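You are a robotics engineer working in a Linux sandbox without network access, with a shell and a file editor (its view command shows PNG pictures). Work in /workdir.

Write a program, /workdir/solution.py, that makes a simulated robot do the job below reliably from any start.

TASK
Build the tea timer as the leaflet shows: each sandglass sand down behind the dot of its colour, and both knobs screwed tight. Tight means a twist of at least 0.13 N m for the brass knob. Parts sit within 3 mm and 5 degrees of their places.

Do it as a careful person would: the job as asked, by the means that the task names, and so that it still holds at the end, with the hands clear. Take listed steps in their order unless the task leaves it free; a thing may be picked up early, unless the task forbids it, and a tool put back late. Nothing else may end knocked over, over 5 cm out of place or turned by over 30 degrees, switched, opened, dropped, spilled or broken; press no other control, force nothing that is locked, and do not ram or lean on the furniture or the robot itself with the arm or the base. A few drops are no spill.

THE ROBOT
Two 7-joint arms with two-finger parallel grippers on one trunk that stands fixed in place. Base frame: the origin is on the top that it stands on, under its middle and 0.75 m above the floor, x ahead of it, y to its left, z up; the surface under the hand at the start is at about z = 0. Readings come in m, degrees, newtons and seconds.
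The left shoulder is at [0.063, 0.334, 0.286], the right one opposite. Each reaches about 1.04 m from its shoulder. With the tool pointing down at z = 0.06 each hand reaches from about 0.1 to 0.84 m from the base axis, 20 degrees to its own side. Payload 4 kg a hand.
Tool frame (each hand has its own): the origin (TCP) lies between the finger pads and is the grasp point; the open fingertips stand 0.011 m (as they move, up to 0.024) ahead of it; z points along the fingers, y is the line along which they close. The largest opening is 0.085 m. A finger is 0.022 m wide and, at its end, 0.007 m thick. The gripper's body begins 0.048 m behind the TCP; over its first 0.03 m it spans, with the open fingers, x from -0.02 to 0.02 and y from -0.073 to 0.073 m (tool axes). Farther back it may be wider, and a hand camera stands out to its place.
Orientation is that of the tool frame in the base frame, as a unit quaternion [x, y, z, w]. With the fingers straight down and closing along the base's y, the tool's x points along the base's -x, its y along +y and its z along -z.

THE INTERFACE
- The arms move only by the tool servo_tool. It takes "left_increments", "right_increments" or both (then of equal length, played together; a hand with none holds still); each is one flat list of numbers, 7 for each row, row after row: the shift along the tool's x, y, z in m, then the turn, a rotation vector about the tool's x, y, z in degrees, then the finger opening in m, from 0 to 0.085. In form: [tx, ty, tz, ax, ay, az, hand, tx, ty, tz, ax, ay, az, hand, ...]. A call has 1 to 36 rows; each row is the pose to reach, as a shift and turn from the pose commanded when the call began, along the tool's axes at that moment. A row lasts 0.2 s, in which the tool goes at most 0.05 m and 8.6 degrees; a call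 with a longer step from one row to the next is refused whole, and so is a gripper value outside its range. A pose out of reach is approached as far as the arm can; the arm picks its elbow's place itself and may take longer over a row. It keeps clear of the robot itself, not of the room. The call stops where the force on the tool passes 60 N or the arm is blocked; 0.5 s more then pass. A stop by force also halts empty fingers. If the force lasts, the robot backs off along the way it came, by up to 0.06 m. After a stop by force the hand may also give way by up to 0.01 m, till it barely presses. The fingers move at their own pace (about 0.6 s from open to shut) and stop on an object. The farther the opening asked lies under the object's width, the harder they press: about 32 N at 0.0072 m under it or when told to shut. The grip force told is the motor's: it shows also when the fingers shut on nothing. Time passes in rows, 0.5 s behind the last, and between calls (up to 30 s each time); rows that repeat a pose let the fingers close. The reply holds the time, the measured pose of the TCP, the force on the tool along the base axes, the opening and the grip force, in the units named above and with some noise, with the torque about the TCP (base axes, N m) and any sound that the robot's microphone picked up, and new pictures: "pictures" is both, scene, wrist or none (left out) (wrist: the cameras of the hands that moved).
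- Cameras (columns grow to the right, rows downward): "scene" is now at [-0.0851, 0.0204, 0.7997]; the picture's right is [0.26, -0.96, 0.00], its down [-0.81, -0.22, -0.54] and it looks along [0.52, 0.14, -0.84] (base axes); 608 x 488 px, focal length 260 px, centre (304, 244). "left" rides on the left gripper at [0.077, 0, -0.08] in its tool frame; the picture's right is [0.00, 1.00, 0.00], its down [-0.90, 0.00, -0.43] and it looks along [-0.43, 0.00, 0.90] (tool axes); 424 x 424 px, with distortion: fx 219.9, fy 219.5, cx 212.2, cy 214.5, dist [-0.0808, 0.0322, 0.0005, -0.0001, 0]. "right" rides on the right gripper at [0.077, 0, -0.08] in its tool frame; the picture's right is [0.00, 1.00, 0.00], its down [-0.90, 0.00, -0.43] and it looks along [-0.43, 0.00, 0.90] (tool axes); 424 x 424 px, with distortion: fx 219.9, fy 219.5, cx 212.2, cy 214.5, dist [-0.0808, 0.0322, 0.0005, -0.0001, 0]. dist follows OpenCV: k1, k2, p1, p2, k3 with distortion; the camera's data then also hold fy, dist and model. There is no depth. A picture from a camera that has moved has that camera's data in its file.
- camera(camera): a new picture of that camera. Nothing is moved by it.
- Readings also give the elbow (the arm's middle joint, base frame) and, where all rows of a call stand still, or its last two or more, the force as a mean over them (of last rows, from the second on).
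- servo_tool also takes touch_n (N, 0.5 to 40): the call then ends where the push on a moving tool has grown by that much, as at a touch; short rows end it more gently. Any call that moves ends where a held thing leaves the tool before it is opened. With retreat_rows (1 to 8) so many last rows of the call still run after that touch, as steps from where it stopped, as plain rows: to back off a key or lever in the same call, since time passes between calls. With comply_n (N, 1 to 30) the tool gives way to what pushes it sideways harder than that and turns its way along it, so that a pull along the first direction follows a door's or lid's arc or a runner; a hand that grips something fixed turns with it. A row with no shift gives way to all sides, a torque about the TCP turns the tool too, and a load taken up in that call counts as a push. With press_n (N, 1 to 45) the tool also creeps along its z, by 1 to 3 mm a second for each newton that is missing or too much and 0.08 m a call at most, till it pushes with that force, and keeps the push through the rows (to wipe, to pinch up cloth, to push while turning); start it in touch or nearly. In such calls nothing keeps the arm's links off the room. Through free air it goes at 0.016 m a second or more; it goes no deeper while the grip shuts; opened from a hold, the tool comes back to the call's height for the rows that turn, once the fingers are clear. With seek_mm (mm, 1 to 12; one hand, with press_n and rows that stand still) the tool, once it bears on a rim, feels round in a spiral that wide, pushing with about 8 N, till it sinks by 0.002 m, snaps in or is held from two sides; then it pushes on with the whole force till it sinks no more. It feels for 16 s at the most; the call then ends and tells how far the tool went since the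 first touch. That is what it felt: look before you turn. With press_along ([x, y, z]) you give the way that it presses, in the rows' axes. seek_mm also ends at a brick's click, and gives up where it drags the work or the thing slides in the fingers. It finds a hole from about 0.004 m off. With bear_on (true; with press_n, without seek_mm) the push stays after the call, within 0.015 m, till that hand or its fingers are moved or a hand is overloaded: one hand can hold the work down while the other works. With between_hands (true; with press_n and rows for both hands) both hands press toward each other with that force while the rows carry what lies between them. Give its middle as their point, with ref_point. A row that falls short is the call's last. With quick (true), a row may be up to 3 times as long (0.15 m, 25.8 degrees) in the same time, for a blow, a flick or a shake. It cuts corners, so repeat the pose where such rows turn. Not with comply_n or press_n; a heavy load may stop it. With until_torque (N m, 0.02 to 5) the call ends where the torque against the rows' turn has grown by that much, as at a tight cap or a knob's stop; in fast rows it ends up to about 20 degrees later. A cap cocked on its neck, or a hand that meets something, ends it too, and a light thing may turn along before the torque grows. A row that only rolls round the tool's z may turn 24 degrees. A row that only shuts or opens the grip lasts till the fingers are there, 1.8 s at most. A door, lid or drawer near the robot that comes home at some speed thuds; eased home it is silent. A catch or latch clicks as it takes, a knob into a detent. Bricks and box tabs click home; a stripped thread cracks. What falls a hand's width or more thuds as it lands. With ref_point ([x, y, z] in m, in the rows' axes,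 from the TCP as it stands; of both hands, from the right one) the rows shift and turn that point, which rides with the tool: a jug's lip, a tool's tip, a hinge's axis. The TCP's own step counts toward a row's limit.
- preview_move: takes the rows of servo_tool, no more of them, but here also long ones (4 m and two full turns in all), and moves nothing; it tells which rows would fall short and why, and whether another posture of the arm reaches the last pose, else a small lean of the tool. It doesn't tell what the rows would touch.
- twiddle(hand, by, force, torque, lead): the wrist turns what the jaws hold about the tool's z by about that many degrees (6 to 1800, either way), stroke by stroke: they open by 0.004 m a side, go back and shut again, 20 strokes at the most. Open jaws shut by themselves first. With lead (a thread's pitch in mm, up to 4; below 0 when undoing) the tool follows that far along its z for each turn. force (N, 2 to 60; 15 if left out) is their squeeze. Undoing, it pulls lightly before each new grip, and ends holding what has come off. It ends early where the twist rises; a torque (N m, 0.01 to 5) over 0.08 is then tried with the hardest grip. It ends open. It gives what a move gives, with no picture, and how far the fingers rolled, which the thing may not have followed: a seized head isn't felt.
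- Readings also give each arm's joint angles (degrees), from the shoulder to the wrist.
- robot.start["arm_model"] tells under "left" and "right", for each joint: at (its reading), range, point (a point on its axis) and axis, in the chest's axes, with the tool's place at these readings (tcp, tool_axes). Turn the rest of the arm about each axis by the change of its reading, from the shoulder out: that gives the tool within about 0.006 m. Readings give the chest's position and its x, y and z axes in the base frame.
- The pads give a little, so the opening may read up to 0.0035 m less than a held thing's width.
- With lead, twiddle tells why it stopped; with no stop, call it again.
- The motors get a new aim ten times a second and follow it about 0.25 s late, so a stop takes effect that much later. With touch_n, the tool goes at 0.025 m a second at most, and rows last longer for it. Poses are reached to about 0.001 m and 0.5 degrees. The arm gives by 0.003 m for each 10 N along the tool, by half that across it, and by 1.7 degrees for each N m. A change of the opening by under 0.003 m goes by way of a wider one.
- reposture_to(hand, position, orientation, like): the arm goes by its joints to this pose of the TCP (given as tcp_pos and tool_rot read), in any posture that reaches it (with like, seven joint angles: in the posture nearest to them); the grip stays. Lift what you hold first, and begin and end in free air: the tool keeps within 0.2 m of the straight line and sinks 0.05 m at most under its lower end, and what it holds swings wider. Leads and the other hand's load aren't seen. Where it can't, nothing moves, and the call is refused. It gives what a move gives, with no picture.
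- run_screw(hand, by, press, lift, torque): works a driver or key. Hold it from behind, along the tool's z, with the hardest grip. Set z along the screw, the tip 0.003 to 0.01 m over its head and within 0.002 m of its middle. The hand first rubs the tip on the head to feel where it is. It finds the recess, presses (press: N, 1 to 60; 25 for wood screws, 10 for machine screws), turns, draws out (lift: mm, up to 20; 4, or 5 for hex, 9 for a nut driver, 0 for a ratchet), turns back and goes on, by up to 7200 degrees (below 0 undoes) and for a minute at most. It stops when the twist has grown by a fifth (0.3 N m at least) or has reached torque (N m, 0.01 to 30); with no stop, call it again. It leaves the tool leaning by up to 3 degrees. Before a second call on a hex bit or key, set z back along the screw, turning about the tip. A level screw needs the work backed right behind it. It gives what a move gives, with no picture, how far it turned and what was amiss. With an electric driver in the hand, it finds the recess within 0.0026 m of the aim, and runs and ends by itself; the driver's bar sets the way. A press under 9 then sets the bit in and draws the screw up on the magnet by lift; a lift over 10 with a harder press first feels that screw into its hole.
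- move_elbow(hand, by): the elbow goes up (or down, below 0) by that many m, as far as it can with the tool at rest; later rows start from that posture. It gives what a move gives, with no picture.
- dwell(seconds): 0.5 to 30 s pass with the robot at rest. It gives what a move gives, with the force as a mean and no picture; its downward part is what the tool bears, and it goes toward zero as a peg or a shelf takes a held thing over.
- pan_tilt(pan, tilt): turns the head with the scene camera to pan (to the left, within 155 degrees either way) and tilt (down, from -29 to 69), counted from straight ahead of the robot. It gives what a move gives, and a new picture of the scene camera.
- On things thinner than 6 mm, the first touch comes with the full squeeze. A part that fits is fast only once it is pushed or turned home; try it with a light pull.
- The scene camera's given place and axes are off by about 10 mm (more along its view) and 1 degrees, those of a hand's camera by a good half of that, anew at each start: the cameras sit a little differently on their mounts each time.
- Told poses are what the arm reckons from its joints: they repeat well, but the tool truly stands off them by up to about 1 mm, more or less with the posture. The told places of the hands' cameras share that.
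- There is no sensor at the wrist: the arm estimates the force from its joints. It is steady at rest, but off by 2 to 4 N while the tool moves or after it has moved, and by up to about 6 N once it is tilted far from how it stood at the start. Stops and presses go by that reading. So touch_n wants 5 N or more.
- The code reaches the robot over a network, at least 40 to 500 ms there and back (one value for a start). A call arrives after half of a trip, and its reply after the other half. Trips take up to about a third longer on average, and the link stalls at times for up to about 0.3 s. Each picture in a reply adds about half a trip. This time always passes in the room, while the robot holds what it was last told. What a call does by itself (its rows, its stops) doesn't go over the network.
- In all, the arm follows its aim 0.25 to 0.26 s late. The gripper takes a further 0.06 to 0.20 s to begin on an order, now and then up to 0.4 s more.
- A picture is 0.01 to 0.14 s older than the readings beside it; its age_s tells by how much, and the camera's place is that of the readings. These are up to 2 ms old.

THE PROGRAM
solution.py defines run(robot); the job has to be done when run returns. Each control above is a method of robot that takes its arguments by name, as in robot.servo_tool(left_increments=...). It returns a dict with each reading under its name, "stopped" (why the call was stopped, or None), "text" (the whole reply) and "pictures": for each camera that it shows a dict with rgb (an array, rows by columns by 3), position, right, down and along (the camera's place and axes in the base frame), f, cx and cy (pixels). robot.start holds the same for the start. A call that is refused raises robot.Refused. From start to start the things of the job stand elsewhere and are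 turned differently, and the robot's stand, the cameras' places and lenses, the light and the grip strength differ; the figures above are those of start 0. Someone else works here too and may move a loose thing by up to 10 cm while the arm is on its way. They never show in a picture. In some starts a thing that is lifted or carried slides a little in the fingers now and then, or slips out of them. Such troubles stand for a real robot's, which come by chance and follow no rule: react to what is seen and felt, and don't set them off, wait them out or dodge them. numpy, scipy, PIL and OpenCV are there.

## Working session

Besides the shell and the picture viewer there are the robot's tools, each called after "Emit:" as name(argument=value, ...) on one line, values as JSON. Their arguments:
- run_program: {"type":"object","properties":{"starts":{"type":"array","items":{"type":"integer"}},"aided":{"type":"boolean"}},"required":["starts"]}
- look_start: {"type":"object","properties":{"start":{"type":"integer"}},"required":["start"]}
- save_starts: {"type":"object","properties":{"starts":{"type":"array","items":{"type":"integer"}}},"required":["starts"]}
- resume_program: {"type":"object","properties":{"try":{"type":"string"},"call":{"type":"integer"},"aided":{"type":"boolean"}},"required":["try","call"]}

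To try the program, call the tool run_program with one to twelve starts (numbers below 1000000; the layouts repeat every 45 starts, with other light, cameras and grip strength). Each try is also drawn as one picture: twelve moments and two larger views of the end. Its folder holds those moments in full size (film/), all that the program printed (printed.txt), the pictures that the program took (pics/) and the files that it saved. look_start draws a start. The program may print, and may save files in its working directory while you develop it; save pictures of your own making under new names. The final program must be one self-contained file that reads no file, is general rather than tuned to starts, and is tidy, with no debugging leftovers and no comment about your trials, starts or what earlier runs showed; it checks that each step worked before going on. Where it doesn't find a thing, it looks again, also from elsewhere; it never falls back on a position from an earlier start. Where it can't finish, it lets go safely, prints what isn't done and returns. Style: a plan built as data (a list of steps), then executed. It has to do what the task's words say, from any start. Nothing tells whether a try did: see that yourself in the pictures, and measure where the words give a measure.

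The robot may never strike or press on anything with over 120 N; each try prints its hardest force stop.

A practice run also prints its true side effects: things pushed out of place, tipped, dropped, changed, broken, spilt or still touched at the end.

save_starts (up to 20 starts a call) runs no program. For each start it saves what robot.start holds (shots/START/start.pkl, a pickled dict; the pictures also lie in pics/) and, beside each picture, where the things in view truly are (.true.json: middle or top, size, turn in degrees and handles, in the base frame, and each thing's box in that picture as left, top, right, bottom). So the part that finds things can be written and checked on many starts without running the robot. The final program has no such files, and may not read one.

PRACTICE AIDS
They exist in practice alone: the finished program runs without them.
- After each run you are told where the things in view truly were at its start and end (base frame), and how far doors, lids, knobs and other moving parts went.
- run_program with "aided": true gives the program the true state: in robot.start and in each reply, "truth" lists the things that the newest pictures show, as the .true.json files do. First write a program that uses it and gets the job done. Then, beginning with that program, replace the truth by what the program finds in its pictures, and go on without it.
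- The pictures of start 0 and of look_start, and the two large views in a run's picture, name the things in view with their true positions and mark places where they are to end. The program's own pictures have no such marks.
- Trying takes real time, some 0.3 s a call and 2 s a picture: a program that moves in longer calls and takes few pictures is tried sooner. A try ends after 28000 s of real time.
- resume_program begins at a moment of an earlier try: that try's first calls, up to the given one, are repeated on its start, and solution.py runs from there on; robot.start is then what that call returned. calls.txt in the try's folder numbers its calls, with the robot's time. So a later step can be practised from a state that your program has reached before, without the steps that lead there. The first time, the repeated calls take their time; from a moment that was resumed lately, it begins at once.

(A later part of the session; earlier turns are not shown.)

Emit:
run_program(starts=[1485,1488,1490,1494,1502,1504,1507,1509], aided=true)

```text
start 1485: the program ran to its end; ended at 1149 s after 547 calls; force stops 0; side effects: none; picture: runs/019_start1485/film.png
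truly, at the start (base frame, m): red sandglass middle [0.182, 0.305, 0.057], turned -93.0 degrees; green sandglass middle [0.218, 0.25, 0.056], turned 29.0 degrees; yellow sandglass middle [0.274, 0.371, 0.021], turned 12.0 degrees; turned pillar middle [0.3, -0.113, 0.05], turned -90.0 degrees; turned pillar middle [0.3, -0.198, 0.05], turned -90.0 degrees; walnut top plate middle [0.182, -0.157, 0.022], turned -90.0 degrees; brass knob middle [0.247, -0.113, 0.018], turned 180.0 degrees; brass knob middle [0.247, -0.198, 0.018], turned 180.0 degrees; kettle lid middle [0.456, -0.122, 0.207], turned to 80.0 degrees (shut 0.0, open 80.0); kettle lid button middle [0.452, -0.145, 0.148], slid to -0.0 (shut 0.0, open 0.003); bottle cap middle [0.65, 0.523, 0.174], turned -52.0 degrees; electric kettle middle [0.461, -0.09, 0.074], turned -99.0 degrees; earbud case lid middle [0.382, 0.496, 0.02], turned to -0.0 degrees (shut 0.0, open 100.0); water bottle middle [0.65, 0.523, 0.089], turned -52.0 degrees; kettle base middle [0.512, 0.505, 0.015], turned -90.0 degrees; lipstick middle [0.425, 0.503, 0.006], turned -74.0 degrees
truly, at the end (base frame, m): red sandglass middle [0.245, 0.011, 0.066], turned 34.0 degrees; green sandglass middle [0.245, 0.09, 0.066], turned 64.0 degrees; yellow sandglass middle [0.245, 0.05, 0.066], turned -18.0 degrees; turned pillar middle [0.246, -0.022, 0.066], turned -123.0 degrees; turned pillar middle [0.245, 0.122, 0.066], turned 139.0 degrees; walnut top plate middle [0.114, -0.138, 0.022], turned -105.0 degrees; brass knob middle [0.188, -0.112, 0.018], turned 164.0 degrees; brass knob middle [0.166, -0.194, 0.018], turned 165.0 degrees
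truly, parts that move: kettle lid turns from 0 (shut) to 80 (open) degrees: 80 at the start, 80 to 80 on the way, 80 at the end; kettle lid button slides from 0 (shut) to 3 (open) mm: -0 at the start, -0 to -0 on the way, -0 at the end; earbud case lid turns from 0 (shut) to 100 (open) degrees: -0 at the start, -0 to -0 on the way, -0 at the end; kettle switch turns from 0 (shut) to 14 (open) degrees: 0 at the start, 0 to 0 on the way, 0 at the end
Try 1 to stand the yellow sandglass behind its dot: the hands cannot pass the yellow sandglass between them.
Try 1 to slip a pillar over the right rod: the pillar is no longer where it was seen.
The tea timer is built.
547 calls 138 pics 1149 s sim 1666 s real 78 s cpu

start 1488: the program ran to its end; ended at 1415 s after 586 calls; force stops 0; side effects: none; picture: runs/019_start1488/film.png
truly, at the start (base frame, m): red sandglass middle [0.198, 0.404, 0.022], turned -179.0 degrees; green sandglass middle [0.239, 0.24, 0.057], turned -90.0 degrees; yellow sandglass middle [0.269, 0.336, 0.056], turned -50.0 degrees; turned pillar middle [0.321, -0.125, 0.05], turned -87.0 degrees; turned pillar middle [0.326, -0.21, 0.05], turned -87.0 degrees; walnut top plate middle [0.205, -0.177, 0.022], turned -87.0 degrees; brass knob middle [0.254, -0.107, 0.018], turned 134.0 degrees; brass knob middle [0.274, -0.251, 0.018], turned 47.0 degrees; kettle lid middle [0.456, -0.122, 0.207], turned to 80.0 degrees (shut 0.0, open 80.0); kettle lid button middle [0.452, -0.145, 0.148], slid to -0.0 (shut 0.0, open 0.003); electric kettle middle [0.461, -0.09, 0.074], turned -99.0 degrees; stoneware cup middle [0.419, 0.037, 0.035], turned 111.0 degrees; kettle switch middle [0.451, -0.151, 0.016], turned to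 0.0 degrees (shut 0.0, open 14.0); tea timer leaflet middle [0.632, 0.205, 0.147], turned -90.0 degrees; bottle cap middle [0.65, 0.523, 0.174], turned -52.0 degrees; stoneware cup middle [0.518, 0.037, 0.035], turned -23.0 degrees
truly, at the end (base frame, m): red sandglass middle [0.246, 0.01, 0.066], turned -140.0 degrees; green sandglass middle [0.245, 0.09, 0.066], turned -124.0 degrees; yellow sandglass middle [0.246, 0.051, 0.066], turned 48.0 degrees; turned pillar middle [0.296, 0.001, 0.009], turned -180.0 degrees; turned pillar middle [0.246, -0.022, 0.066], turned -68.0 degrees; walnut top plate middle [0.205, -0.176, 0.022], turned -86.0 degrees; brass knob middle [0.254, -0.106, 0.018], turned 134.0 degrees; brass knob middle [0.274, -0.25, 0.018], turned 48.0 degrees; stoneware cup middle [0.419, 0.037, 0.035], turned 111.0 degrees; kettle lid middle [0.456, -0.122, 0.207], turned to 80.0 degrees (shut 0.0, open 80.0); slate timer foot middle [0.245, 0.05, 0.065], turned -90.0 degrees; stoneware cup middle [0.419, 0.125, 0.035], turned 44.0 degrees; electric kettle middle [0.461, -0.09, 0.074], turned -99.0 degrees; stoneware cup middle [0.518, 0.037, 0.035], turned -23.0 degrees; pillar board middle [0.258, -0.173, 0.012], turned -86.0 degrees; stoneware cup middle [0.527, 0.129, 0.035], turned -90.0 degrees
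truly, parts that move: kettle lid turns from 0 (shut) to 80 (open) degrees: 80 at the start, 80 to 80 on the way, 80 at the end; kettle lid button slides from 0 (shut) to 3 (open) mm: -0 at the start, -0 to -0 on the way, -0 at the end; kettle switch turns from 0 (shut) to 14 (open) degrees: 0 at the start, 0 to 0 on the way, 0 at the end; earbud case lid turns from 0 (shut) to 100 (open) degrees: -0 at the start, -0 to -0 on the way, -0 at the end
Try 2 to stand the yellow sandglass behind its dot: the hands cannot pass the yellow sandglass between them.
Try 3 to slip a pillar over the left rod: no hand can take the pillar as it lies.
Try 4 to slip a pillar over the left rod: no hand can take the pillar as it lies.
Try 5 to slip a pillar over the left rod: no hand can take the pillar as it lies.
Try 6 to slip a pillar over the left rod: no hand can take the pillar as it lies.
Not done: slip a pillar over the left rod.
586 calls 152 pics 1414 s sim 1961 s real 103 s cpu

start 1490: the program ran to its end; ended at 1094 s after 484 calls; force stops 0; side effects: none; picture: runs/019_start1490/film.png
truly, at the start (base frame, m): red sandglass middle [0.265, 0.337, 0.022], turned -25.0 degrees; green sandglass middle [0.283, 0.247, 0.056], turned 37.0 degrees; yellow sandglass middle [0.311, 0.29, 0.056], turned 6.0 degrees; turned pillar middle [0.334, -0.208, 0.05], turned -100.0 degrees; turned pillar middle [0.319, -0.291, 0.05], turned -100.0 degrees; walnut top plate middle [0.21, -0.231, 0.022], turned -100.0 degrees; brass knob middle [0.274, -0.182, 0.018], turned -154.0 degrees; brass knob middle [0.267, -0.282, 0.018], turned 170.0 degrees; kettle lid middle [0.506, -0.172, 0.207], turned to 80.0 degrees (shut 0.0, open 80.0); kettle lid button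 middle [0.502, -0.195, 0.148], slid to -0.0 (shut 0.0, open 0.003); tea timer leaflet middle [0.682, 0.155, 0.147], turned -90.0 degrees; stoneware cup middle [0.469, 0.075, 0.035], turned 44.0 degrees; stoneware cup middle [0.577, 0.079, 0.035], turned -90.0 degrees; electric kettle middle [0.511, -0.14, 0.074], turned -99.0 degrees; earbud case lid middle [0.432, 0.446, 0.02], turned to -0.0 degrees (shut 0.0, open 100.0); bottle cap middle [0.7, 0.473, 0.174], turned -52.0 degrees
truly, at the end (base frame, m): red sandglass middle [0.294, -0.041, 0.066], turned -78.0 degrees; green sandglass middle [0.294, 0.039, 0.066], turned 7.0 degrees; yellow sandglass middle [0.295, 0.001, 0.066], turned 76.0 degrees; turned pillar middle [0.296, -0.072, 0.066], turned -156.0 degrees; turned pillar middle [0.295, 0.072, 0.066], turned -68.0 degrees; walnut top plate middle [0.21, -0.231, 0.022], turned -100.0 degrees; brass knob middle [0.274, -0.182, 0.018], turned -154.0 degrees; brass knob middle [0.267, -0.282, 0.018], turned 170.0 degrees
truly, parts that move: kettle lid turns from 0 (shut) to 80 (open) degrees: 80 at the start, 80 to 80 on the way, 80 at the end; kettle lid button slides from 0 (shut) to 3 (open) mm: -0 at the start, -0 to -0 on the way, -0 at the end; earbud case lid turns from 0 (shut) to 100 (open) degrees: -0 at the start, -0 to -0 on the way, -0 at the end; kettle switch turns from 0 (shut) to 14 (open) degrees: 0 at the start, 0 to 0 on the way, 0 at the end; top desk drawer slides from 0 (shut) to 360 (open) mm: 0 at the start, 0 to 0 on the way, 0 at the end
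The tea timer is built.
484 calls 134 pics 1094 s sim 1518 s real 76 s cpu

start 1494: the program ran to its end; ended at 1001 s after 466 calls; force stops 0; side effects: none; picture: runs/019_start1494/film.png
truly, at the start (base frame, m): red sandglass middle [0.32, 0.274, 0.021], turned -42.0 degrees; green sandglass middle [0.327, 0.167, 0.056], turned -109.0 degrees; yellow sandglass middle [0.352, 0.212, 0.056], turned -15.0 degrees; turned pillar middle [0.341, -0.257, 0.05], turned -110.0 degrees; turned pillar middle [0.311, -0.337, 0.05], turned -110.0 degrees; walnut top plate middle [0.215, -0.258, 0.022], turned -110.0 degrees; brass knob middle [0.295, -0.214, 0.018], turned -6.0 degrees; brass knob middle [0.279, -0.275, 0.018], turned 161.0 degrees; kettle lid middle [0.506, -0.222, 0.207], turned to 80.0 degrees (shut 0.0, open 80.0); kettle lid button middle [0.502, -0.245, 0.148], slid to -0.0 (shut 0.0, open 0.003); stoneware cup middle [0.469, 0.025, 0.035], turned 44.0 degrees; tea timer leaflet middle [0.682, 0.105, 0.147], turned -90.0 degrees; stoneware cup middle [0.577, 0.029, 0.035], turned -90.0 degrees; electric kettle middle [0.511, -0.19, 0.074], turned -99.0 degrees; sandglass board middle [0.323, 0.176, 0.008], turned -94.0 degrees; stoneware cup middle [0.468, -0.063, 0.035], turned 111.0 degrees
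truly, at the end (base frame, m): red sandglass middle [0.294, -0.09, 0.066], turned -57.0 degrees; green sandglass middle [0.295, -0.009, 0.066], turned -94.0 degrees; yellow sandglass middle [0.295, -0.05, 0.066], turned 143.0 degrees; turned pillar middle [0.295, 0.023, 0.066], turned -37.0 degrees; turned pillar middle [0.295, -0.122, 0.066], turned -124.0 degrees; walnut top plate middle [0.215, -0.258, 0.022], turned -110.0 degrees; brass knob middle [0.295, -0.214, 0.018], turned -6.0 degrees; brass knob middle [0.279, -0.275, 0.018], turned 161.0 degrees
truly, parts that move: kettle lid turns from 0 (shut) to 80 (open) degrees: 80 at the start, 80 to 80 on the way, 80 at the end; kettle lid button slides from 0 (shut) to 3 (open) mm: -0 at the start, -0 to -0 on the way, -0 at the end; kettle switch turns from 0 (shut) to 14 (open) degrees: 0 at the start, 0 to 0 on the way, 0 at the end; top desk drawer slides from 0 (shut) to 360 (open) mm: 0 at the start, 0 to 0 on the way, 0 at the end; earbud case lid turns from 0 (shut) to 100 (open) degrees: -0 at the start, -0 to -0 on the way, -0 at the end
The tea timer is built.
466 calls 121 pics 1001 s sim 1387 s real 65 s cpu

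start 1502: the program ran to its end; ended at 988 s after 483 calls; force stops 0; side effects: none; picture: runs/019_start1502/film.png
truly, at the start (base frame, m): red sandglass middle [0.199, 0.179, 0.056], turned -42.0 degrees; green sandglass middle [0.26, 0.014, 0.027], turned 153.0 degrees; yellow sandglass middle [0.284, 0.17, 0.057], turned -86.0 degrees; turned pillar middle [0.289, -0.278, 0.05], turned -77.0 degrees; turned pillar middle [0.308, -0.361, 0.05], turned -77.0 degrees; walnut top plate middle [0.184, -0.348, 0.022], turned -77.0 degrees; brass knob middle [0.238, -0.29, 0.018], turned -167.0 degrees; brass knob middle [0.26, -0.411, 0.018], turned -87.0 degrees; kettle lid middle [0.456, -0.272, 0.207], turned to 80.0 degrees (shut 0.0, open 80.0); kettle lid button middle [0.452, -0.295, 0.148], slid to -0.0 (shut 0.0, open 0.003); stoneware cup middle [0.419, -0.025, 0.035], turned 44.0 degrees; stoneware cup middle [0.419, -0.113, 0.035], turned 111.0 degrees; stoneware cup middle [0.527, -0.021, 0.035], turned -90.0 degrees; stoneware cup middle [0.518, -0.113, 0.035], turned -23.0 degrees; tea timer leaflet middle [0.632, 0.055, 0.147], turned -90.0 degrees; slate timer foot middle [0.245, -0.1, 0.065], turned -90.0 degrees
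truly, at the end (base frame, m): red sandglass middle [0.244, -0.139, 0.066], turned 21.0 degrees; green sandglass middle [0.245, -0.06, 0.066], turned -87.0 degrees; yellow sandglass middle [0.246, -0.099, 0.066], turned -128.0 degrees; turned pillar middle [0.245, -0.027, 0.066], turned -23.0 degrees; turned pillar middle [0.245, -0.172, 0.066], turned -23.0 degrees; walnut top plate middle [0.185, -0.347, 0.022], turned -77.0 degrees; brass knob middle [0.238, -0.289, 0.018], turned -167.0 degrees; brass knob middle [0.261, -0.41, 0.018], turned -87.0 degrees
truly, parts that move: kettle lid turns from 0 (shut) to 80 (open) degrees: 80 at the start, 80 to 80 on the way, 80 at the end; kettle lid button slides from 0 (shut) to 3 (open) mm: -0 at the start, -0 to -0 on the way, -0 at the end; kettle switch turns from 0 (shut) to 14 (open) degrees: 0 at the start, 0 to 0 on the way, 0 at the end; earbud case lid turns from 0 (shut) to 100 (open) degrees: -0 at the start, -0 to -0 on the way, -0 at the end
The tea timer is built.
483 calls 121 pics 988 s sim 1361 s real 68 s cpu

start 1504: the program ran to its end; ended at 1087 s after 479 calls; force stops 1, the hardest at 62 N; side effects: none; picture: runs/019_start1504/film.png
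truly, at the start (base frame, m): red sandglass middle [0.292, 0.322, 0.012], turned -84.0 degrees; green sandglass middle [0.351, 0.22, 0.02], turned -98.0 degrees; yellow sandglass middle [0.334, 0.259, 0.057], turned -95.0 degrees; turned pillar middle [0.36, -0.191, 0.05], turned -89.0 degrees; turned pillar middle [0.362, -0.276, 0.05], turned -89.0 degrees; walnut top plate middle [0.243, -0.239, 0.022], turned -89.0 degrees; brass knob middle [0.21, -0.062, 0.01], turned 55.0 degrees; brass knob middle [0.309, -0.277, 0.018], turned -179.0 degrees; kettle lid middle [0.506, -0.172, 0.207], turned to 80.0 degrees (shut 0.0, open 80.0); kettle lid button middle [0.502, -0.195, 0.148], slid to -0.0 (shut 0.0, open 0.003); electric kettle middle [0.511, -0.14, 0.074], turned -99.0 degrees; stoneware cup middle [0.468, -0.013, 0.035], turned 111.0 degrees; tea timer leaflet middle [0.682, 0.155, 0.147], turned -90.0 degrees; stoneware cup middle [0.568, -0.013, 0.035], turned -23.0 degrees; kettle switch middle [0.501, -0.201, 0.016], turned to 0.0 degrees (shut 0.0, open 14.0); stoneware cup middle [0.469, 0.075, 0.035], turned 44.0 degrees
truly, at the end (base frame, m): red sandglass middle [0.296, -0.039, 0.066], turned 174.0 degrees; green sandglass middle [0.296, 0.04, 0.066], turned -11.0 degrees; yellow sandglass middle [0.296, 0.001, 0.066], turned -122.0 degrees; turned pillar middle [0.296, -0.072, 0.066], turned -66.0 degrees; turned pillar middle [0.296, 0.072, 0.066], turned 144.0 degrees; walnut top plate middle [0.243, -0.239, 0.022], turned -88.0 degrees; brass knob middle [0.21, -0.063, 0.01], turned 54.0 degrees; brass knob middle [0.309, -0.277, 0.018], turned -178.0 degrees
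truly, parts that move: kettle lid turns from 0 (shut) to 80 (open) degrees: 80 at the start, 80 to 80 on the way, 80 at the end; kettle lid button slides from 0 (shut) to 3 (open) mm: -0 at the start, -0 to -0 on the way, -0 at the end; kettle switch turns from 0 (shut) to 14 (open) degrees: 0 at the start, 0 to 0 on the way, 0 at the end; earbud case lid turns from 0 (shut) to 100 (open) degrees: -0 at the start, -0 to -0 on the way, -0 at the end; top desk drawer slides from 0 (shut) to 360 (open) mm: 0 at the start, 0 to 0 on the way, 0 at the end
Try 1 to stand the green sandglass behind its dot: the right arm has no free way.
Try 1 to slip a pillar over the right rod: the right arm was stopped: stopped (right hand): the force on the tool passed its limit at 62 N (the readings are from after the stop); the commanded pose is now the measured one.
The tea timer is built.
479 calls 120 pics 1086 s sim 1583 s real 69 s cpu

start 1507: the program ran to its end; ended at 932 s after 430 calls; force stops 0; side effects: none; picture: runs/019_start1507/film.png
truly, at the start (base frame, m): red sandglass middle [0.168, 0.326, 0.012], turned -134.0 degrees; green sandglass middle [0.166, 0.202, 0.02], turned 65.0 degrees; yellow sandglass middle [0.298, 0.24, 0.057], turned -91.0 degrees; turned pillar middle [0.307, -0.18, 0.05], turned -90.0 degrees; turned pillar middle [0.307, -0.265, 0.05], turned -90.0 degrees; walnut top plate middle [0.189, -0.226, 0.022], turned -90.0 degrees; brass knob middle [0.235, -0.152, 0.018], turned -88.0 degrees; brass knob middle [0.252, -0.317, 0.01], turned -14.0 degrees; kettle lid middle [0.456, -0.172, 0.207], turned to 80.0 degrees (shut 0.0, open 80.0); kettle lid button middle [0.452, -0.195, 0.148], slid to -0.0 (shut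 0.0, open 0.003); electric kettle middle [0.461, -0.14, 0.074], turned -99.0 degrees; kettle switch middle [0.451, -0.201, 0.016], turned to 0.0 degrees (shut 0.0, open 14.0); tea timer leaflet middle [0.635, 0.158, 0.147], turned -90.0 degrees; stoneware cup middle [0.419, -0.013, 0.035], turned 111.0 degrees; stoneware cup middle [0.419, 0.075, 0.035], turned 44.0 degrees; stoneware cup middle [0.518, -0.013, 0.035], turned -23.0 degrees
truly, at the end (base frame, m): red sandglass middle [0.244, -0.04, 0.066], turned 157.0 degrees; green sandglass middle [0.244, 0.041, 0.066], turned -11.0 degrees; yellow sandglass middle [0.244, 0.001, 0.066], turned -154.0 degrees; turned pillar middle [0.244, 0.072, 0.066], turned -68.0 degrees; turned pillar middle [0.245, -0.072, 0.066], turned -51.0 degrees; walnut top plate middle [0.189, -0.226, 0.022], turned -89.0 degrees; brass knob middle [0.234, -0.151, 0.018], turned -87.0 degrees; brass knob middle [0.252, -0.317, 0.01], turned -14.0 degrees
truly, parts that move: kettle lid turns from 0 (shut) to 80 (open) degrees: 80 at the start, 80 to 80 on the way, 80 at the end; kettle lid button slides from 0 (shut) to 3 (open) mm: -0 at the start, -0 to -0 on the way, -0 at the end; kettle switch turns from 0 (shut) to 14 (open) degrees: 0 at the start, 0 to 0 on the way, 0 at the end; earbud case lid turns from 0 (shut) to 100 (open) degrees: -0 at the start, -0 to -0 on the way, -0 at the end
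The tea timer is built.
430 calls 113 pics 932 s sim 1257 s real 64 s cpu

start 1509: the program ran to its end; ended at 1026 s after 489 calls; force stops 0; side effects: none; picture: runs/019_start1509/film.png
truly, at the start (base frame, m): red sandglass middle [0.317, 0.375, 0.057], turned -89.0 degrees; green sandglass middle [0.373, 0.208, 0.012], turned -1.0 degrees; yellow sandglass middle [0.398, 0.387, 0.056], turned 9.0 degrees; turned pillar middle [0.377, -0.102, 0.05], turned -93.0 degrees; turned pillar middle [0.373, -0.187, 0.05], turned -93.0 degrees; walnut top plate middle [0.257, -0.141, 0.022], turned -93.0 degrees; brass knob middle [0.324, -0.03, 0.01], turned 34.0 degrees; brass knob middle [0.316, -0.212, 0.018], turned -22.0 degrees; kettle lid middle [0.506, -0.072, 0.207], turned to 80.0 degrees (shut 0.0, open 80.0); kettle lid button middle [0.502, -0.095, 0.148], slid to -0.0 (shut 0.0, open 0.003); electric kettle middle [0.511, -0.04, 0.074], turned -99.0 degrees; bottle cap middle [0.7, 0.573, 0.174], turned -52.0 degrees; stoneware cup middle [0.469, 0.087, 0.035], turned 111.0 degrees; kettle switch middle [0.501, -0.101, 0.016], turned to 0.0 degrees (shut 0.0, open 14.0); earbud case lid middle [0.432, 0.546, 0.02], turned to -0.0 degrees (shut 0.0, open 100.0); slate timer foot middle [0.295, 0.1, 0.065], turned -90.0 degrees
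truly, at the end (base frame, m): red sandglass middle [0.295, 0.061, 0.066], turned 135.0 degrees; green sandglass middle [0.295, 0.14, 0.066], turned 88.0 degrees; yellow sandglass middle [0.296, 0.1, 0.066], turned -42.0 degrees; turned pillar middle [0.296, 0.028, 0.066], turned -67.0 degrees; turned pillar middle [0.295, 0.171, 0.066], turned -143.0 degrees; walnut top plate middle [0.264, -0.143, 0.022], turned -89.0 degrees; brass knob middle [0.324, -0.03, 0.01], turned 34.0 degrees; brass knob middle [0.325, -0.21, 0.018], turned -18.0 degrees
truly, parts that move: kettle lid turns from 0 (shut) to 80 (open) degrees: 80 at the start, 80 to 80 on the way, 80 at the end; kettle lid button slides from 0 (shut) to 3 (open) mm: -0 at the start, -0 to -0 on the way, -0 at the end; kettle switch turns from 0 (shut) to 14 (open) degrees: 0 at the start, 0 to 0 on the way, 0 at the end; earbud case lid turns from 0 (shut) to 100 (open) degrees: -0 at the start, -0 to -0 on the way, -0 at the end; top desk drawer slides from 0 (shut) to 360 (open) mm: 0 at the start, 0 to 0 on the way, 0 at the end
Try 1 to stand the green sandglass behind its dot: the green sandglass is no longer where it was seen.
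Try 2 to stand the yellow sandglass behind its dot: the yellow sandglass is no longer where it was seen.
The tea timer is built.
489 calls 139 pics 1026 s sim 1407 s real 68 s cpu
```

```bash
cd /workdir && rm -rf src_019 && cp -r src src_019; grep -h "FORCED\|pinch\|picked\|RAISE\|handed" runs/019_*/log.txt | grep -A3 FORCED | grep -v "^--" | cut -c1-110 | awk '/FORCED/{printf "\n%s %s %s %s %s", $3,$4,$5,$6,$7; next} /picked/{printf " | open %s", $6} /pinch/{printf " slope %s",$NF} /RAISE/{printf " | RAISE %s",$4} /handed/{printf " | handed"}'; echo; echo ---1504; grep -v "gauge\|lower\|seated\|PRESS" runs/019_start1504/log.txt | cut -c1-190 | grep -B7 -A5 "STOP\|no free way"; echo ---1485; grep -v "gauge\|lower\|seated\|PRESS" runs/019_start1485/log.txt | cut -c1-170 | grep -B6 -A3 "no longer"
```

```text
FORCED green sandglass 36 True slope 0.0 | open 0.0235 | handed
FORCED yellow sandglass 36 False slope 0.0 | open 0.0235 | RAISE hand_over
FORCED red sandglass 18 True slope -0.26 | open 0.0232 | handed
FORCED green sandglass -18 False slope 0.0 | open 0.0236 | handed
FORCED yellow sandglass 36 True slope -0.26 | open 0.0236 | RAISE hand_over
FORCED red sandglass -36 True slope -0.26 | open 0.024 | handed
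FORCED pillar 18 False  | RAISE choose
FORCED pillar -36 True  | RAISE choose | RAISE choose | RAISE choose
FORCED red sandglass -36 False slope 0.0 | open 0.0235 | handed
FORCED yellow sandglass 36 False slope -0.0 | open 0.0243 | handed
FORCED red sandglass -18 False slope 0.0 | open 0.0237 | handed
FORCED pillar 0 False  slope 0.0 | open 0.0179 | handed
FORCED green sandglass -36 False slope -0.0 | open 0.0234 | handed
FORCED yellow sandglass 0 True slope -0.26 | open 0.0234 | handed
FORCED green sandglass -36 False slope 0.26 | open 0.0239 | RAISE call
FORCED red sandglass 0 True slope -0.26 | open 0.0235 | handed
FORCED pillar -18 True  slope -0.26 | open 0.0185 | handed
FORCED green sandglass -36 True slope -0.26 | open 0.024 | handed
FORCED red sandglass 18 False slope -0.0 | open 0.0236 | handed
FORCED green sandglass 18 True | RAISE pick slope -0.0 | open 0.0241
---1504
[71 t171] RAISE call reposture_to was refused: it found no way there; nothing moved
[72 t171] REFUSED reposture_to it found no way there; nothing moved
[72 t171] RAISE call reposture_to was refused: it found no way there; nothing moved
[74 t173] REFUSED reposture_to it found no way there; nothing moved
[74 t173] RAISE call reposture_to was refused: it found no way there; nothing moved
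[75 t173] REFUSED reposture_to it found no way there; nothing moved
[75 t173] RAISE call reposture_to was refused: it found no way there; nothing moved
[75 t173] RAISE hand_over the right arm has no free way
[82 t192]   let go [210.6 -50.6  11.2]
[89 t204] MOVED green sandglass 288 [0.211, -0.032, 0.025] 70
[93 t217] review 3 green sandglass 0.89 err[ 1.1 -0.6  0.2] tilt 70/70
[93 t217] choose green sandglass [212.1 -32.6  25.2] left 3.5 lean 35 open 42
[106 t248] pinch green sandglass slope 0.0
--
[207 t466] review 3 red sandglass 0.88 err[0.3 0.6 0.6] tilt 89/90
[207 t466] FORCED red sandglass 0 True
[207 t466] choose red sandglass [291.3 327.6  12.6] right 19.4 lean 90 open 32
[220 t495] pinch red sandglass slope -0.26
[220 t495] picked right open 0.0235 grip 24.3 in hand [-0.3  0.  21.3] [57.3  0.  -0.3]
[229 t520]   let go [299.8   2.3 269.5]
[229 t520] handed over left 0.66 open 0.0235 [ 0.2  0.  49.1] [ -0.1   0.  -57.3]
[232 t530] RAISE route the right arm has no free way
[245 t554]   let go [294.4 -40.6  66.4]
[258 t581] review 3 pillar 0.92 err[0.1 0.  0.9] tilt 0/0
[258 t581] choose pillar [ 360.1 -191.    50.9] left 1.0 lean 0 open 38
[271 t611] pinch pillar slope -0.0
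[271 t611] picked left open 0.0195 grip 25.3 in hand [ 0.1  0.  41.4] [ -0.1   0.  -57.3]
--
[291 t659] choose pillar [ 362.2 -276.1   50.6] left 1.1 lean 0 open 38
[302 t689] pinch pillar slope 0.0
[302 t689] picked left open 0.0185 grip 21.1 in hand [ 0.3  0.  40. ] [ -0.2   0.  -57.3]
[303 t690] DROP pillar [ 368.2 -250.5  137.1]
[304 t692] TXT heard: thud
[306 t695] RAISE bring dropped
[313 t711] MOVED turned pillar 27 [0.369, -0.25, 0.05] 0
[325 t741] STOP reposture_to stopped (right hand): the force on the tool passed its limit at 62 N (the readings are from after the stop); the commanded pose is now the measured on
[325 t741] RAISE face the right arm was stopped: stopped (right hand): the force on the tool passed its limit at 62 N (the readings are from after the stop); the commanded pose is now the me
[331 t757] MOVED turned pillar 64 [0.417, -0.271, 0.014] 96
[344 t789] review 3 pillar 0.89 err[ 0.  -1.   0.1] tilt 0/0 | pillar 0.75 err[ 0.7 -0.8 -0.2] tilt 97/96
[344 t789] choose pillar [ 355.  -124.    42.1] left 0.5 lean 0 open 38
[358 t824] pinch pillar slope -0.0
---1485
[387 t817] MOVED walnut top plate 71 [0.114, -0.138, 0.022] 0
[387 t817] MOVED brass knob 59 [0.188, -0.112, 0.018] 0
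[387 t817] MOVED brass knob 81 [0.166, -0.194, 0.018] 0
[387 t817] MOVED pillar board 71 [0.164, -0.152, 0.012] 0
[387 t817] review 3 pillar 0.58 err[61.3 11.7 -0.6] tilt 0/0
[387 t817] choose pillar [ 300.3 -114.3   49.4] left 0.4 lean 0 open 38
[394 t834] RAISE pick the pillar is no longer where it was seen
[414 t876] review 3 pillar 0.90 err[-0.1 -0.7 -0.2] tilt 0/0 | pillar 0.75 err[ 0.3 -0.3 -0.2] tilt 0/0
[422 t890] review 3 pillar 0.94 err[-0.  -1.  -0.5] tilt 0/0
[422 t890] choose pillar [ 239.  -127.    49.5] left 0.5 lean 0 open 38
```

```bash
cd /workdir/dev && cat tx.py | head -20; python tx.py ../runs/019_start1504 305 328 | cut -c1-260; echo; python tx.py ../runs/019_start1504 62 80 | cut -c1-260
```

```text
"""tx.py START from to : calls of a tape, in short"""
from restore import *
T=full(sys.argv[1])
for n in range(int(sys.argv[2]),int(sys.argv[3])+1):
    name,a,r=T[n]
    if name=='camera': print(n,'camera',a['camera']); continue
    h=a.get('hand') or ('left' if 'left_increments' in a else 'right')
    o={k:(np.round(v,2).tolist() if k not in('hand',) else v) for k,v in a.items() if 'incr' not in k and k not in('position','orientation','hand')}
    if name=='servo_tool': rows=np.array(a[h+'_increments']).reshape(-1,7); o['rows']=len(rows); o['last']=(rows[-1]*[1e3,1e3,1e3,1,1,1,1e3]).round(1).tolist()
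    if isinstance(r,str): print(n,name,h,o,'REFUSED'); continue
    print(n,name[:6],h[0],o,f"t{r['time_s']:.0f}",np.array(r[h+'_tcp_pos'])*1000,'F',np.array(r[h+'_ft_force']),'q',np.round(r[h+'_joint angles']).astype(int),round(r[h+'_opening']*1000,1),(r['stopped'] or '')[:100])
305 servo_ l {'rows': 2, 'last': [0.0, 0.0, 0.0, 0.0, 0.0, 0.0, 24.5]} t693 [ 372.2 -210.1  197.8] F [-1.4  1.5  2.2] q [60 48 -1 52  1 79 76] 24.4 
306 servo_ l {'rows': 4, 'last': [0.0, 0.0, 0.0, 0.0, 0.0, 0.0, 10.5]} t695 [ 372.2 -210.1  197.8] F [-0.8  1.6  2.3] q [60 48 -1 52  1 79 76] 10.5 
307 dwell r {'seconds': 1} t696 [ 427.1 -303.2  673.8] F [-1.6 -0.3 -1.5] q [  4 -22   0  80   0  65   0] 31.5 
308 servo_ l {'rows': 4, 'last': [0.0, 0.0, 0.0, 0.0, 0.0, 0.0, 19.5]} t698 [ 372.2 -210.1  197.8] F [-0.5  1.6  2.5] q [60 48 -1 52  1 79 76] 19.5 
309 repost l {'like': [66.67, 40.29, -1.26, 52.37, 1.06, 87.27, 69.27]} t700 [ 287.2 -210.4  282.7] F [-0.3  2.9  2.3] q [66 40 -2 52  2 87 69] 19.5 
310 repost l {'like': [35.33, 9.15, -0.63, 66.19, 0.53, 76.14, 34.63]} t704 [481.2  26.3 509. ] F [-1.3  1.   0.5] q [36  9 -1 66  1 76 34] 19.5 
311 repost l {'like': [4.0, -22.0, 0.0, 80.0, 0.0, 65.0, 0.0]} t707 [426.9 302.4 673.9] F [-1.9  0.6  2.3] q [  4 -22   0  80   0  65   0] 19.5 
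312 repost r {'like': [35.78, 22.71, 0.03, 103.47, -22.31, 60.88, -63.57]} t711 [315.4 -17.9 197.4] F [ 0.4 -1.7  0.6] q [ 35  23  -1 103 -22  61 -64] 31.5 
313 camera right
314 repost r {'like': [55.24, 53.01, 0.01, 56.3, -5.61, 91.8, -74.33]} t715 [331.1 117.5 147.7] F [ 0.7 -1.3  0.8] q [ 55  53   0  56  -6  92 -74] 31.5 
315 camera right
316 repost r {'like': [53.04, 45.87, 0.29, 63.04, -5.0, 92.49, -71.9]} t717 [331.5  74.6 189.9] F [-0.3 -1.5  0.8] q [ 53  46   0  63  -5  92 -72] 31.5 
317 repost r {'like': [82.16, 19.2, 0.04, 114.47, 32.5, 54.85, -4.86]} t721 [241.2  -4.5 188.7] F [ 0.9 -1.2 -1. ] q [ 80  19  -2 114  33  56  -6] 31.5 
318 camera right
319 repost r {'like': [74.64, 16.22, -1.36, 108.96, 31.42, 59.79, 5.15]} t725 [283.1  -5.  231.6] F [-0.9  0.2  0.1] q [ 74  16  -2 109  32  60   5] 31.5 
320 repost r {'like': [51.45, 43.14, 0.03, 85.46, 16.02, 83.26, 22.13]} t727 [360.4 -87.3 143. ] F [ 0.3 -0.4 -0.7] q [51 43  0 86 16 83 22] 31.5 
321 camera right
322 repost r {'like': [61.28, 27.38, 0.03, 112.9, 32.72, 52.18, 117.3]} t733 [346.1 -79.5 140.7] F [ 0.5 -1.2  0. ] q [ 59  27  -4 113  34  53 115] 31.5 
323 camera right
324 repost r {'like': [-35.64, 35.03, -21.26, 103.51, -33.99, 99.94, 119.57]} t739 [ 323.8 -235.5  313.5] F [ 0.8 -0.9  1. ] q [-36  35 -21 104 -34 100 120] 31.5 
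325 repost r {'like': [-32.12, 64.92, -15.97, 104.04, -27.14, 74.78, 135.54]} t741 [ 332.1 -234.8  111.2] F [ 2.5 -1.5  8.8] q [-33  60 -18 105 -28  77 136] 31.5 stopped (right hand): the force on the tool passed its limit at 62 N (the readings are from after 
326 dwell r {'seconds': 1} t743 [ 331.2 -234.5  111.6] F [ 0.8 -0.5  9.2] q [-33  60 -18 105 -28  78 136] 29.2 
327 repost r {'like': [-36.79, 54.92, -16.57, 102.56, -25.68, 85.96, 134.57]} t744 [ 332.  -277.2  153.9] F [ 0.7 -1.2  2.8] q [-37  55 -17 103 -26  86 134] 29.6 
328 repost r {'like': [-16.39, 16.46, -8.28, 91.28, -12.84, 75.48, 67.29]} t749 [ 467.3 -322.2  296.4] F [ 0.3 -1.5  0.4] q [-16  16  -7  91 -13  76  68] 29.2 

62 servo_ r {'rows': 4, 'last': [0.0, 0.0, 0.0, 0.0, 0.0, 0.0, 15.0]} t157 [301.7 222.9  37.5] F [-0.7 -1.2  1.9] q [83 53 -1 92 65 41 31] 23.9 
63 servo_ r {'rows': 6, 'last': [-11.2, 5.2, -15.8, -0.0, 0.0, 0.0, 15.0]} t159 [301.8 222.4  56.4] F [-0.3 -0.1 -0.3] q [82 51 -2 92 63 43 33] 23.9 
64 servo_ r {'rows': 3, 'last': [-27.9, 12.9, -39.4, -0.0, -0.0, -0.0, 15.0]} t160 [301.6 223.  106.6] F [ 0.2 -1.  -1.4] q [81 46 -5 91 59 47 40] 23.9 
65 repost r {'like': [42.35, 11.9, -2.45, 85.6, 29.7, 56.05, 20.0]} t165 [533.2 -40.2 411.8] F [-0.5 -0.9 -0.8] q [44 12  0 86 29 56 20] 23.9 
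66 repost r {'like': [4.0, -22.0, 0.0, 80.0, 0.0, 65.0, 0.0]} t167 [ 427.2 -303.4  673.6] F [ 0.6 -1.2 -1.2] q [  4 -22   0  80   0  65   0] 23.9 
67 reposture_to right {'like': [-23.86, 24.54, -35.14, 107.55, -51.79, 69.45, -73.92]} REFUSED
68 repost r {'like': [1.31, -17.56, -9.56, 67.98, 4.21, 72.88, -7.07]} t169 [ 427.3 -261.4  715.7] F [ 0.2 -0.4 -1.2] q [  1 -18 -10  68   4  73  -7] 23.9 
69 reposture_to right {'like': [-23.86, 24.54, -35.14, 107.55, -51.79, 69.45, -73.92]} REFUSED
70 repost r {'like': [1.2, -17.39, -10.81, 56.94, 4.81, 83.89, -7.14]} t171 [ 384.7 -261.8  758.4] F [ 0.   0.5 -0.3] q [  1 -18 -11  57   5  84  -7] 23.9 
71 reposture_to right {'like': [-23.86, 24.54, -35.14, 107.55, -51.79, 69.45, -73.92]} REFUSED
72 reposture_to right {'like': [-29.87, 20.53, -34.08, 103.24, -49.63, 80.1, -76.81]} REFUSED
73 repost r {'like': [0.13, -15.14, -13.85, 42.02, 6.24, 96.49, -7.48]} t173 [ 342.1 -261.6  801.4] F [ 0.   0.3 -1.8] q [  0 -15 -14  42   6  97  -7] 23.9 
74 reposture_to right {'like': [-23.86, 24.54, -35.14, 107.55, -51.79, 69.45, -73.92]} REFUSED
75 reposture_to right {'like': [-29.87, 20.53, -34.08, 103.24, -49.63, 80.1, -76.81]} REFUSED
76 dwell r {'seconds': 1} t176 [ 341.9 -261.6  801.4] F [ 0.4  0.3 -1.8] q [  0 -15 -14  42   6  97  -7] 23.9 
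77 repost r {'like': [36.61, 15.32, -7.05, 65.19, 8.0, 88.17, 2.33]} t179 [440.5 -34.  442.4] F [-0.1 -1.3  0.3] q [35 16 -9 65  9 88  2] 23.9 
78 repost r {'like': [73.13, 45.65, -0.2, 88.58, 9.79, 79.65, 12.06]} t181 [209.8  -2.7 106.5] F [ 0.4 -1.4 -1. ] q [72 46 -1 89 10 79 11] 23.9 
79 servo_ r {'rows': 3, 'last': [31.1, 0.7, 45.1, 0.1, -0.2, 0.2, 15.0]} t183 [211.7  -2.8  51.3] F [ 0.2 -1.8  0.2] q [72 52 -1 89 11 74 10] 23.9 
80 servo_ r {'touch_n': 6, 'rows': 18, 'last': [15.3, -1.3, 21.7, -0.2, 0.3, -0.3, 15.0]} t187 [210.5  -2.2  30.1] F [-0.8 -0.5  1.2] q [72 54 -2 90 11 71 10] 23.9 stopped in row 18 (right hand): the force on the tool changed by as much as was asked; the comma
```

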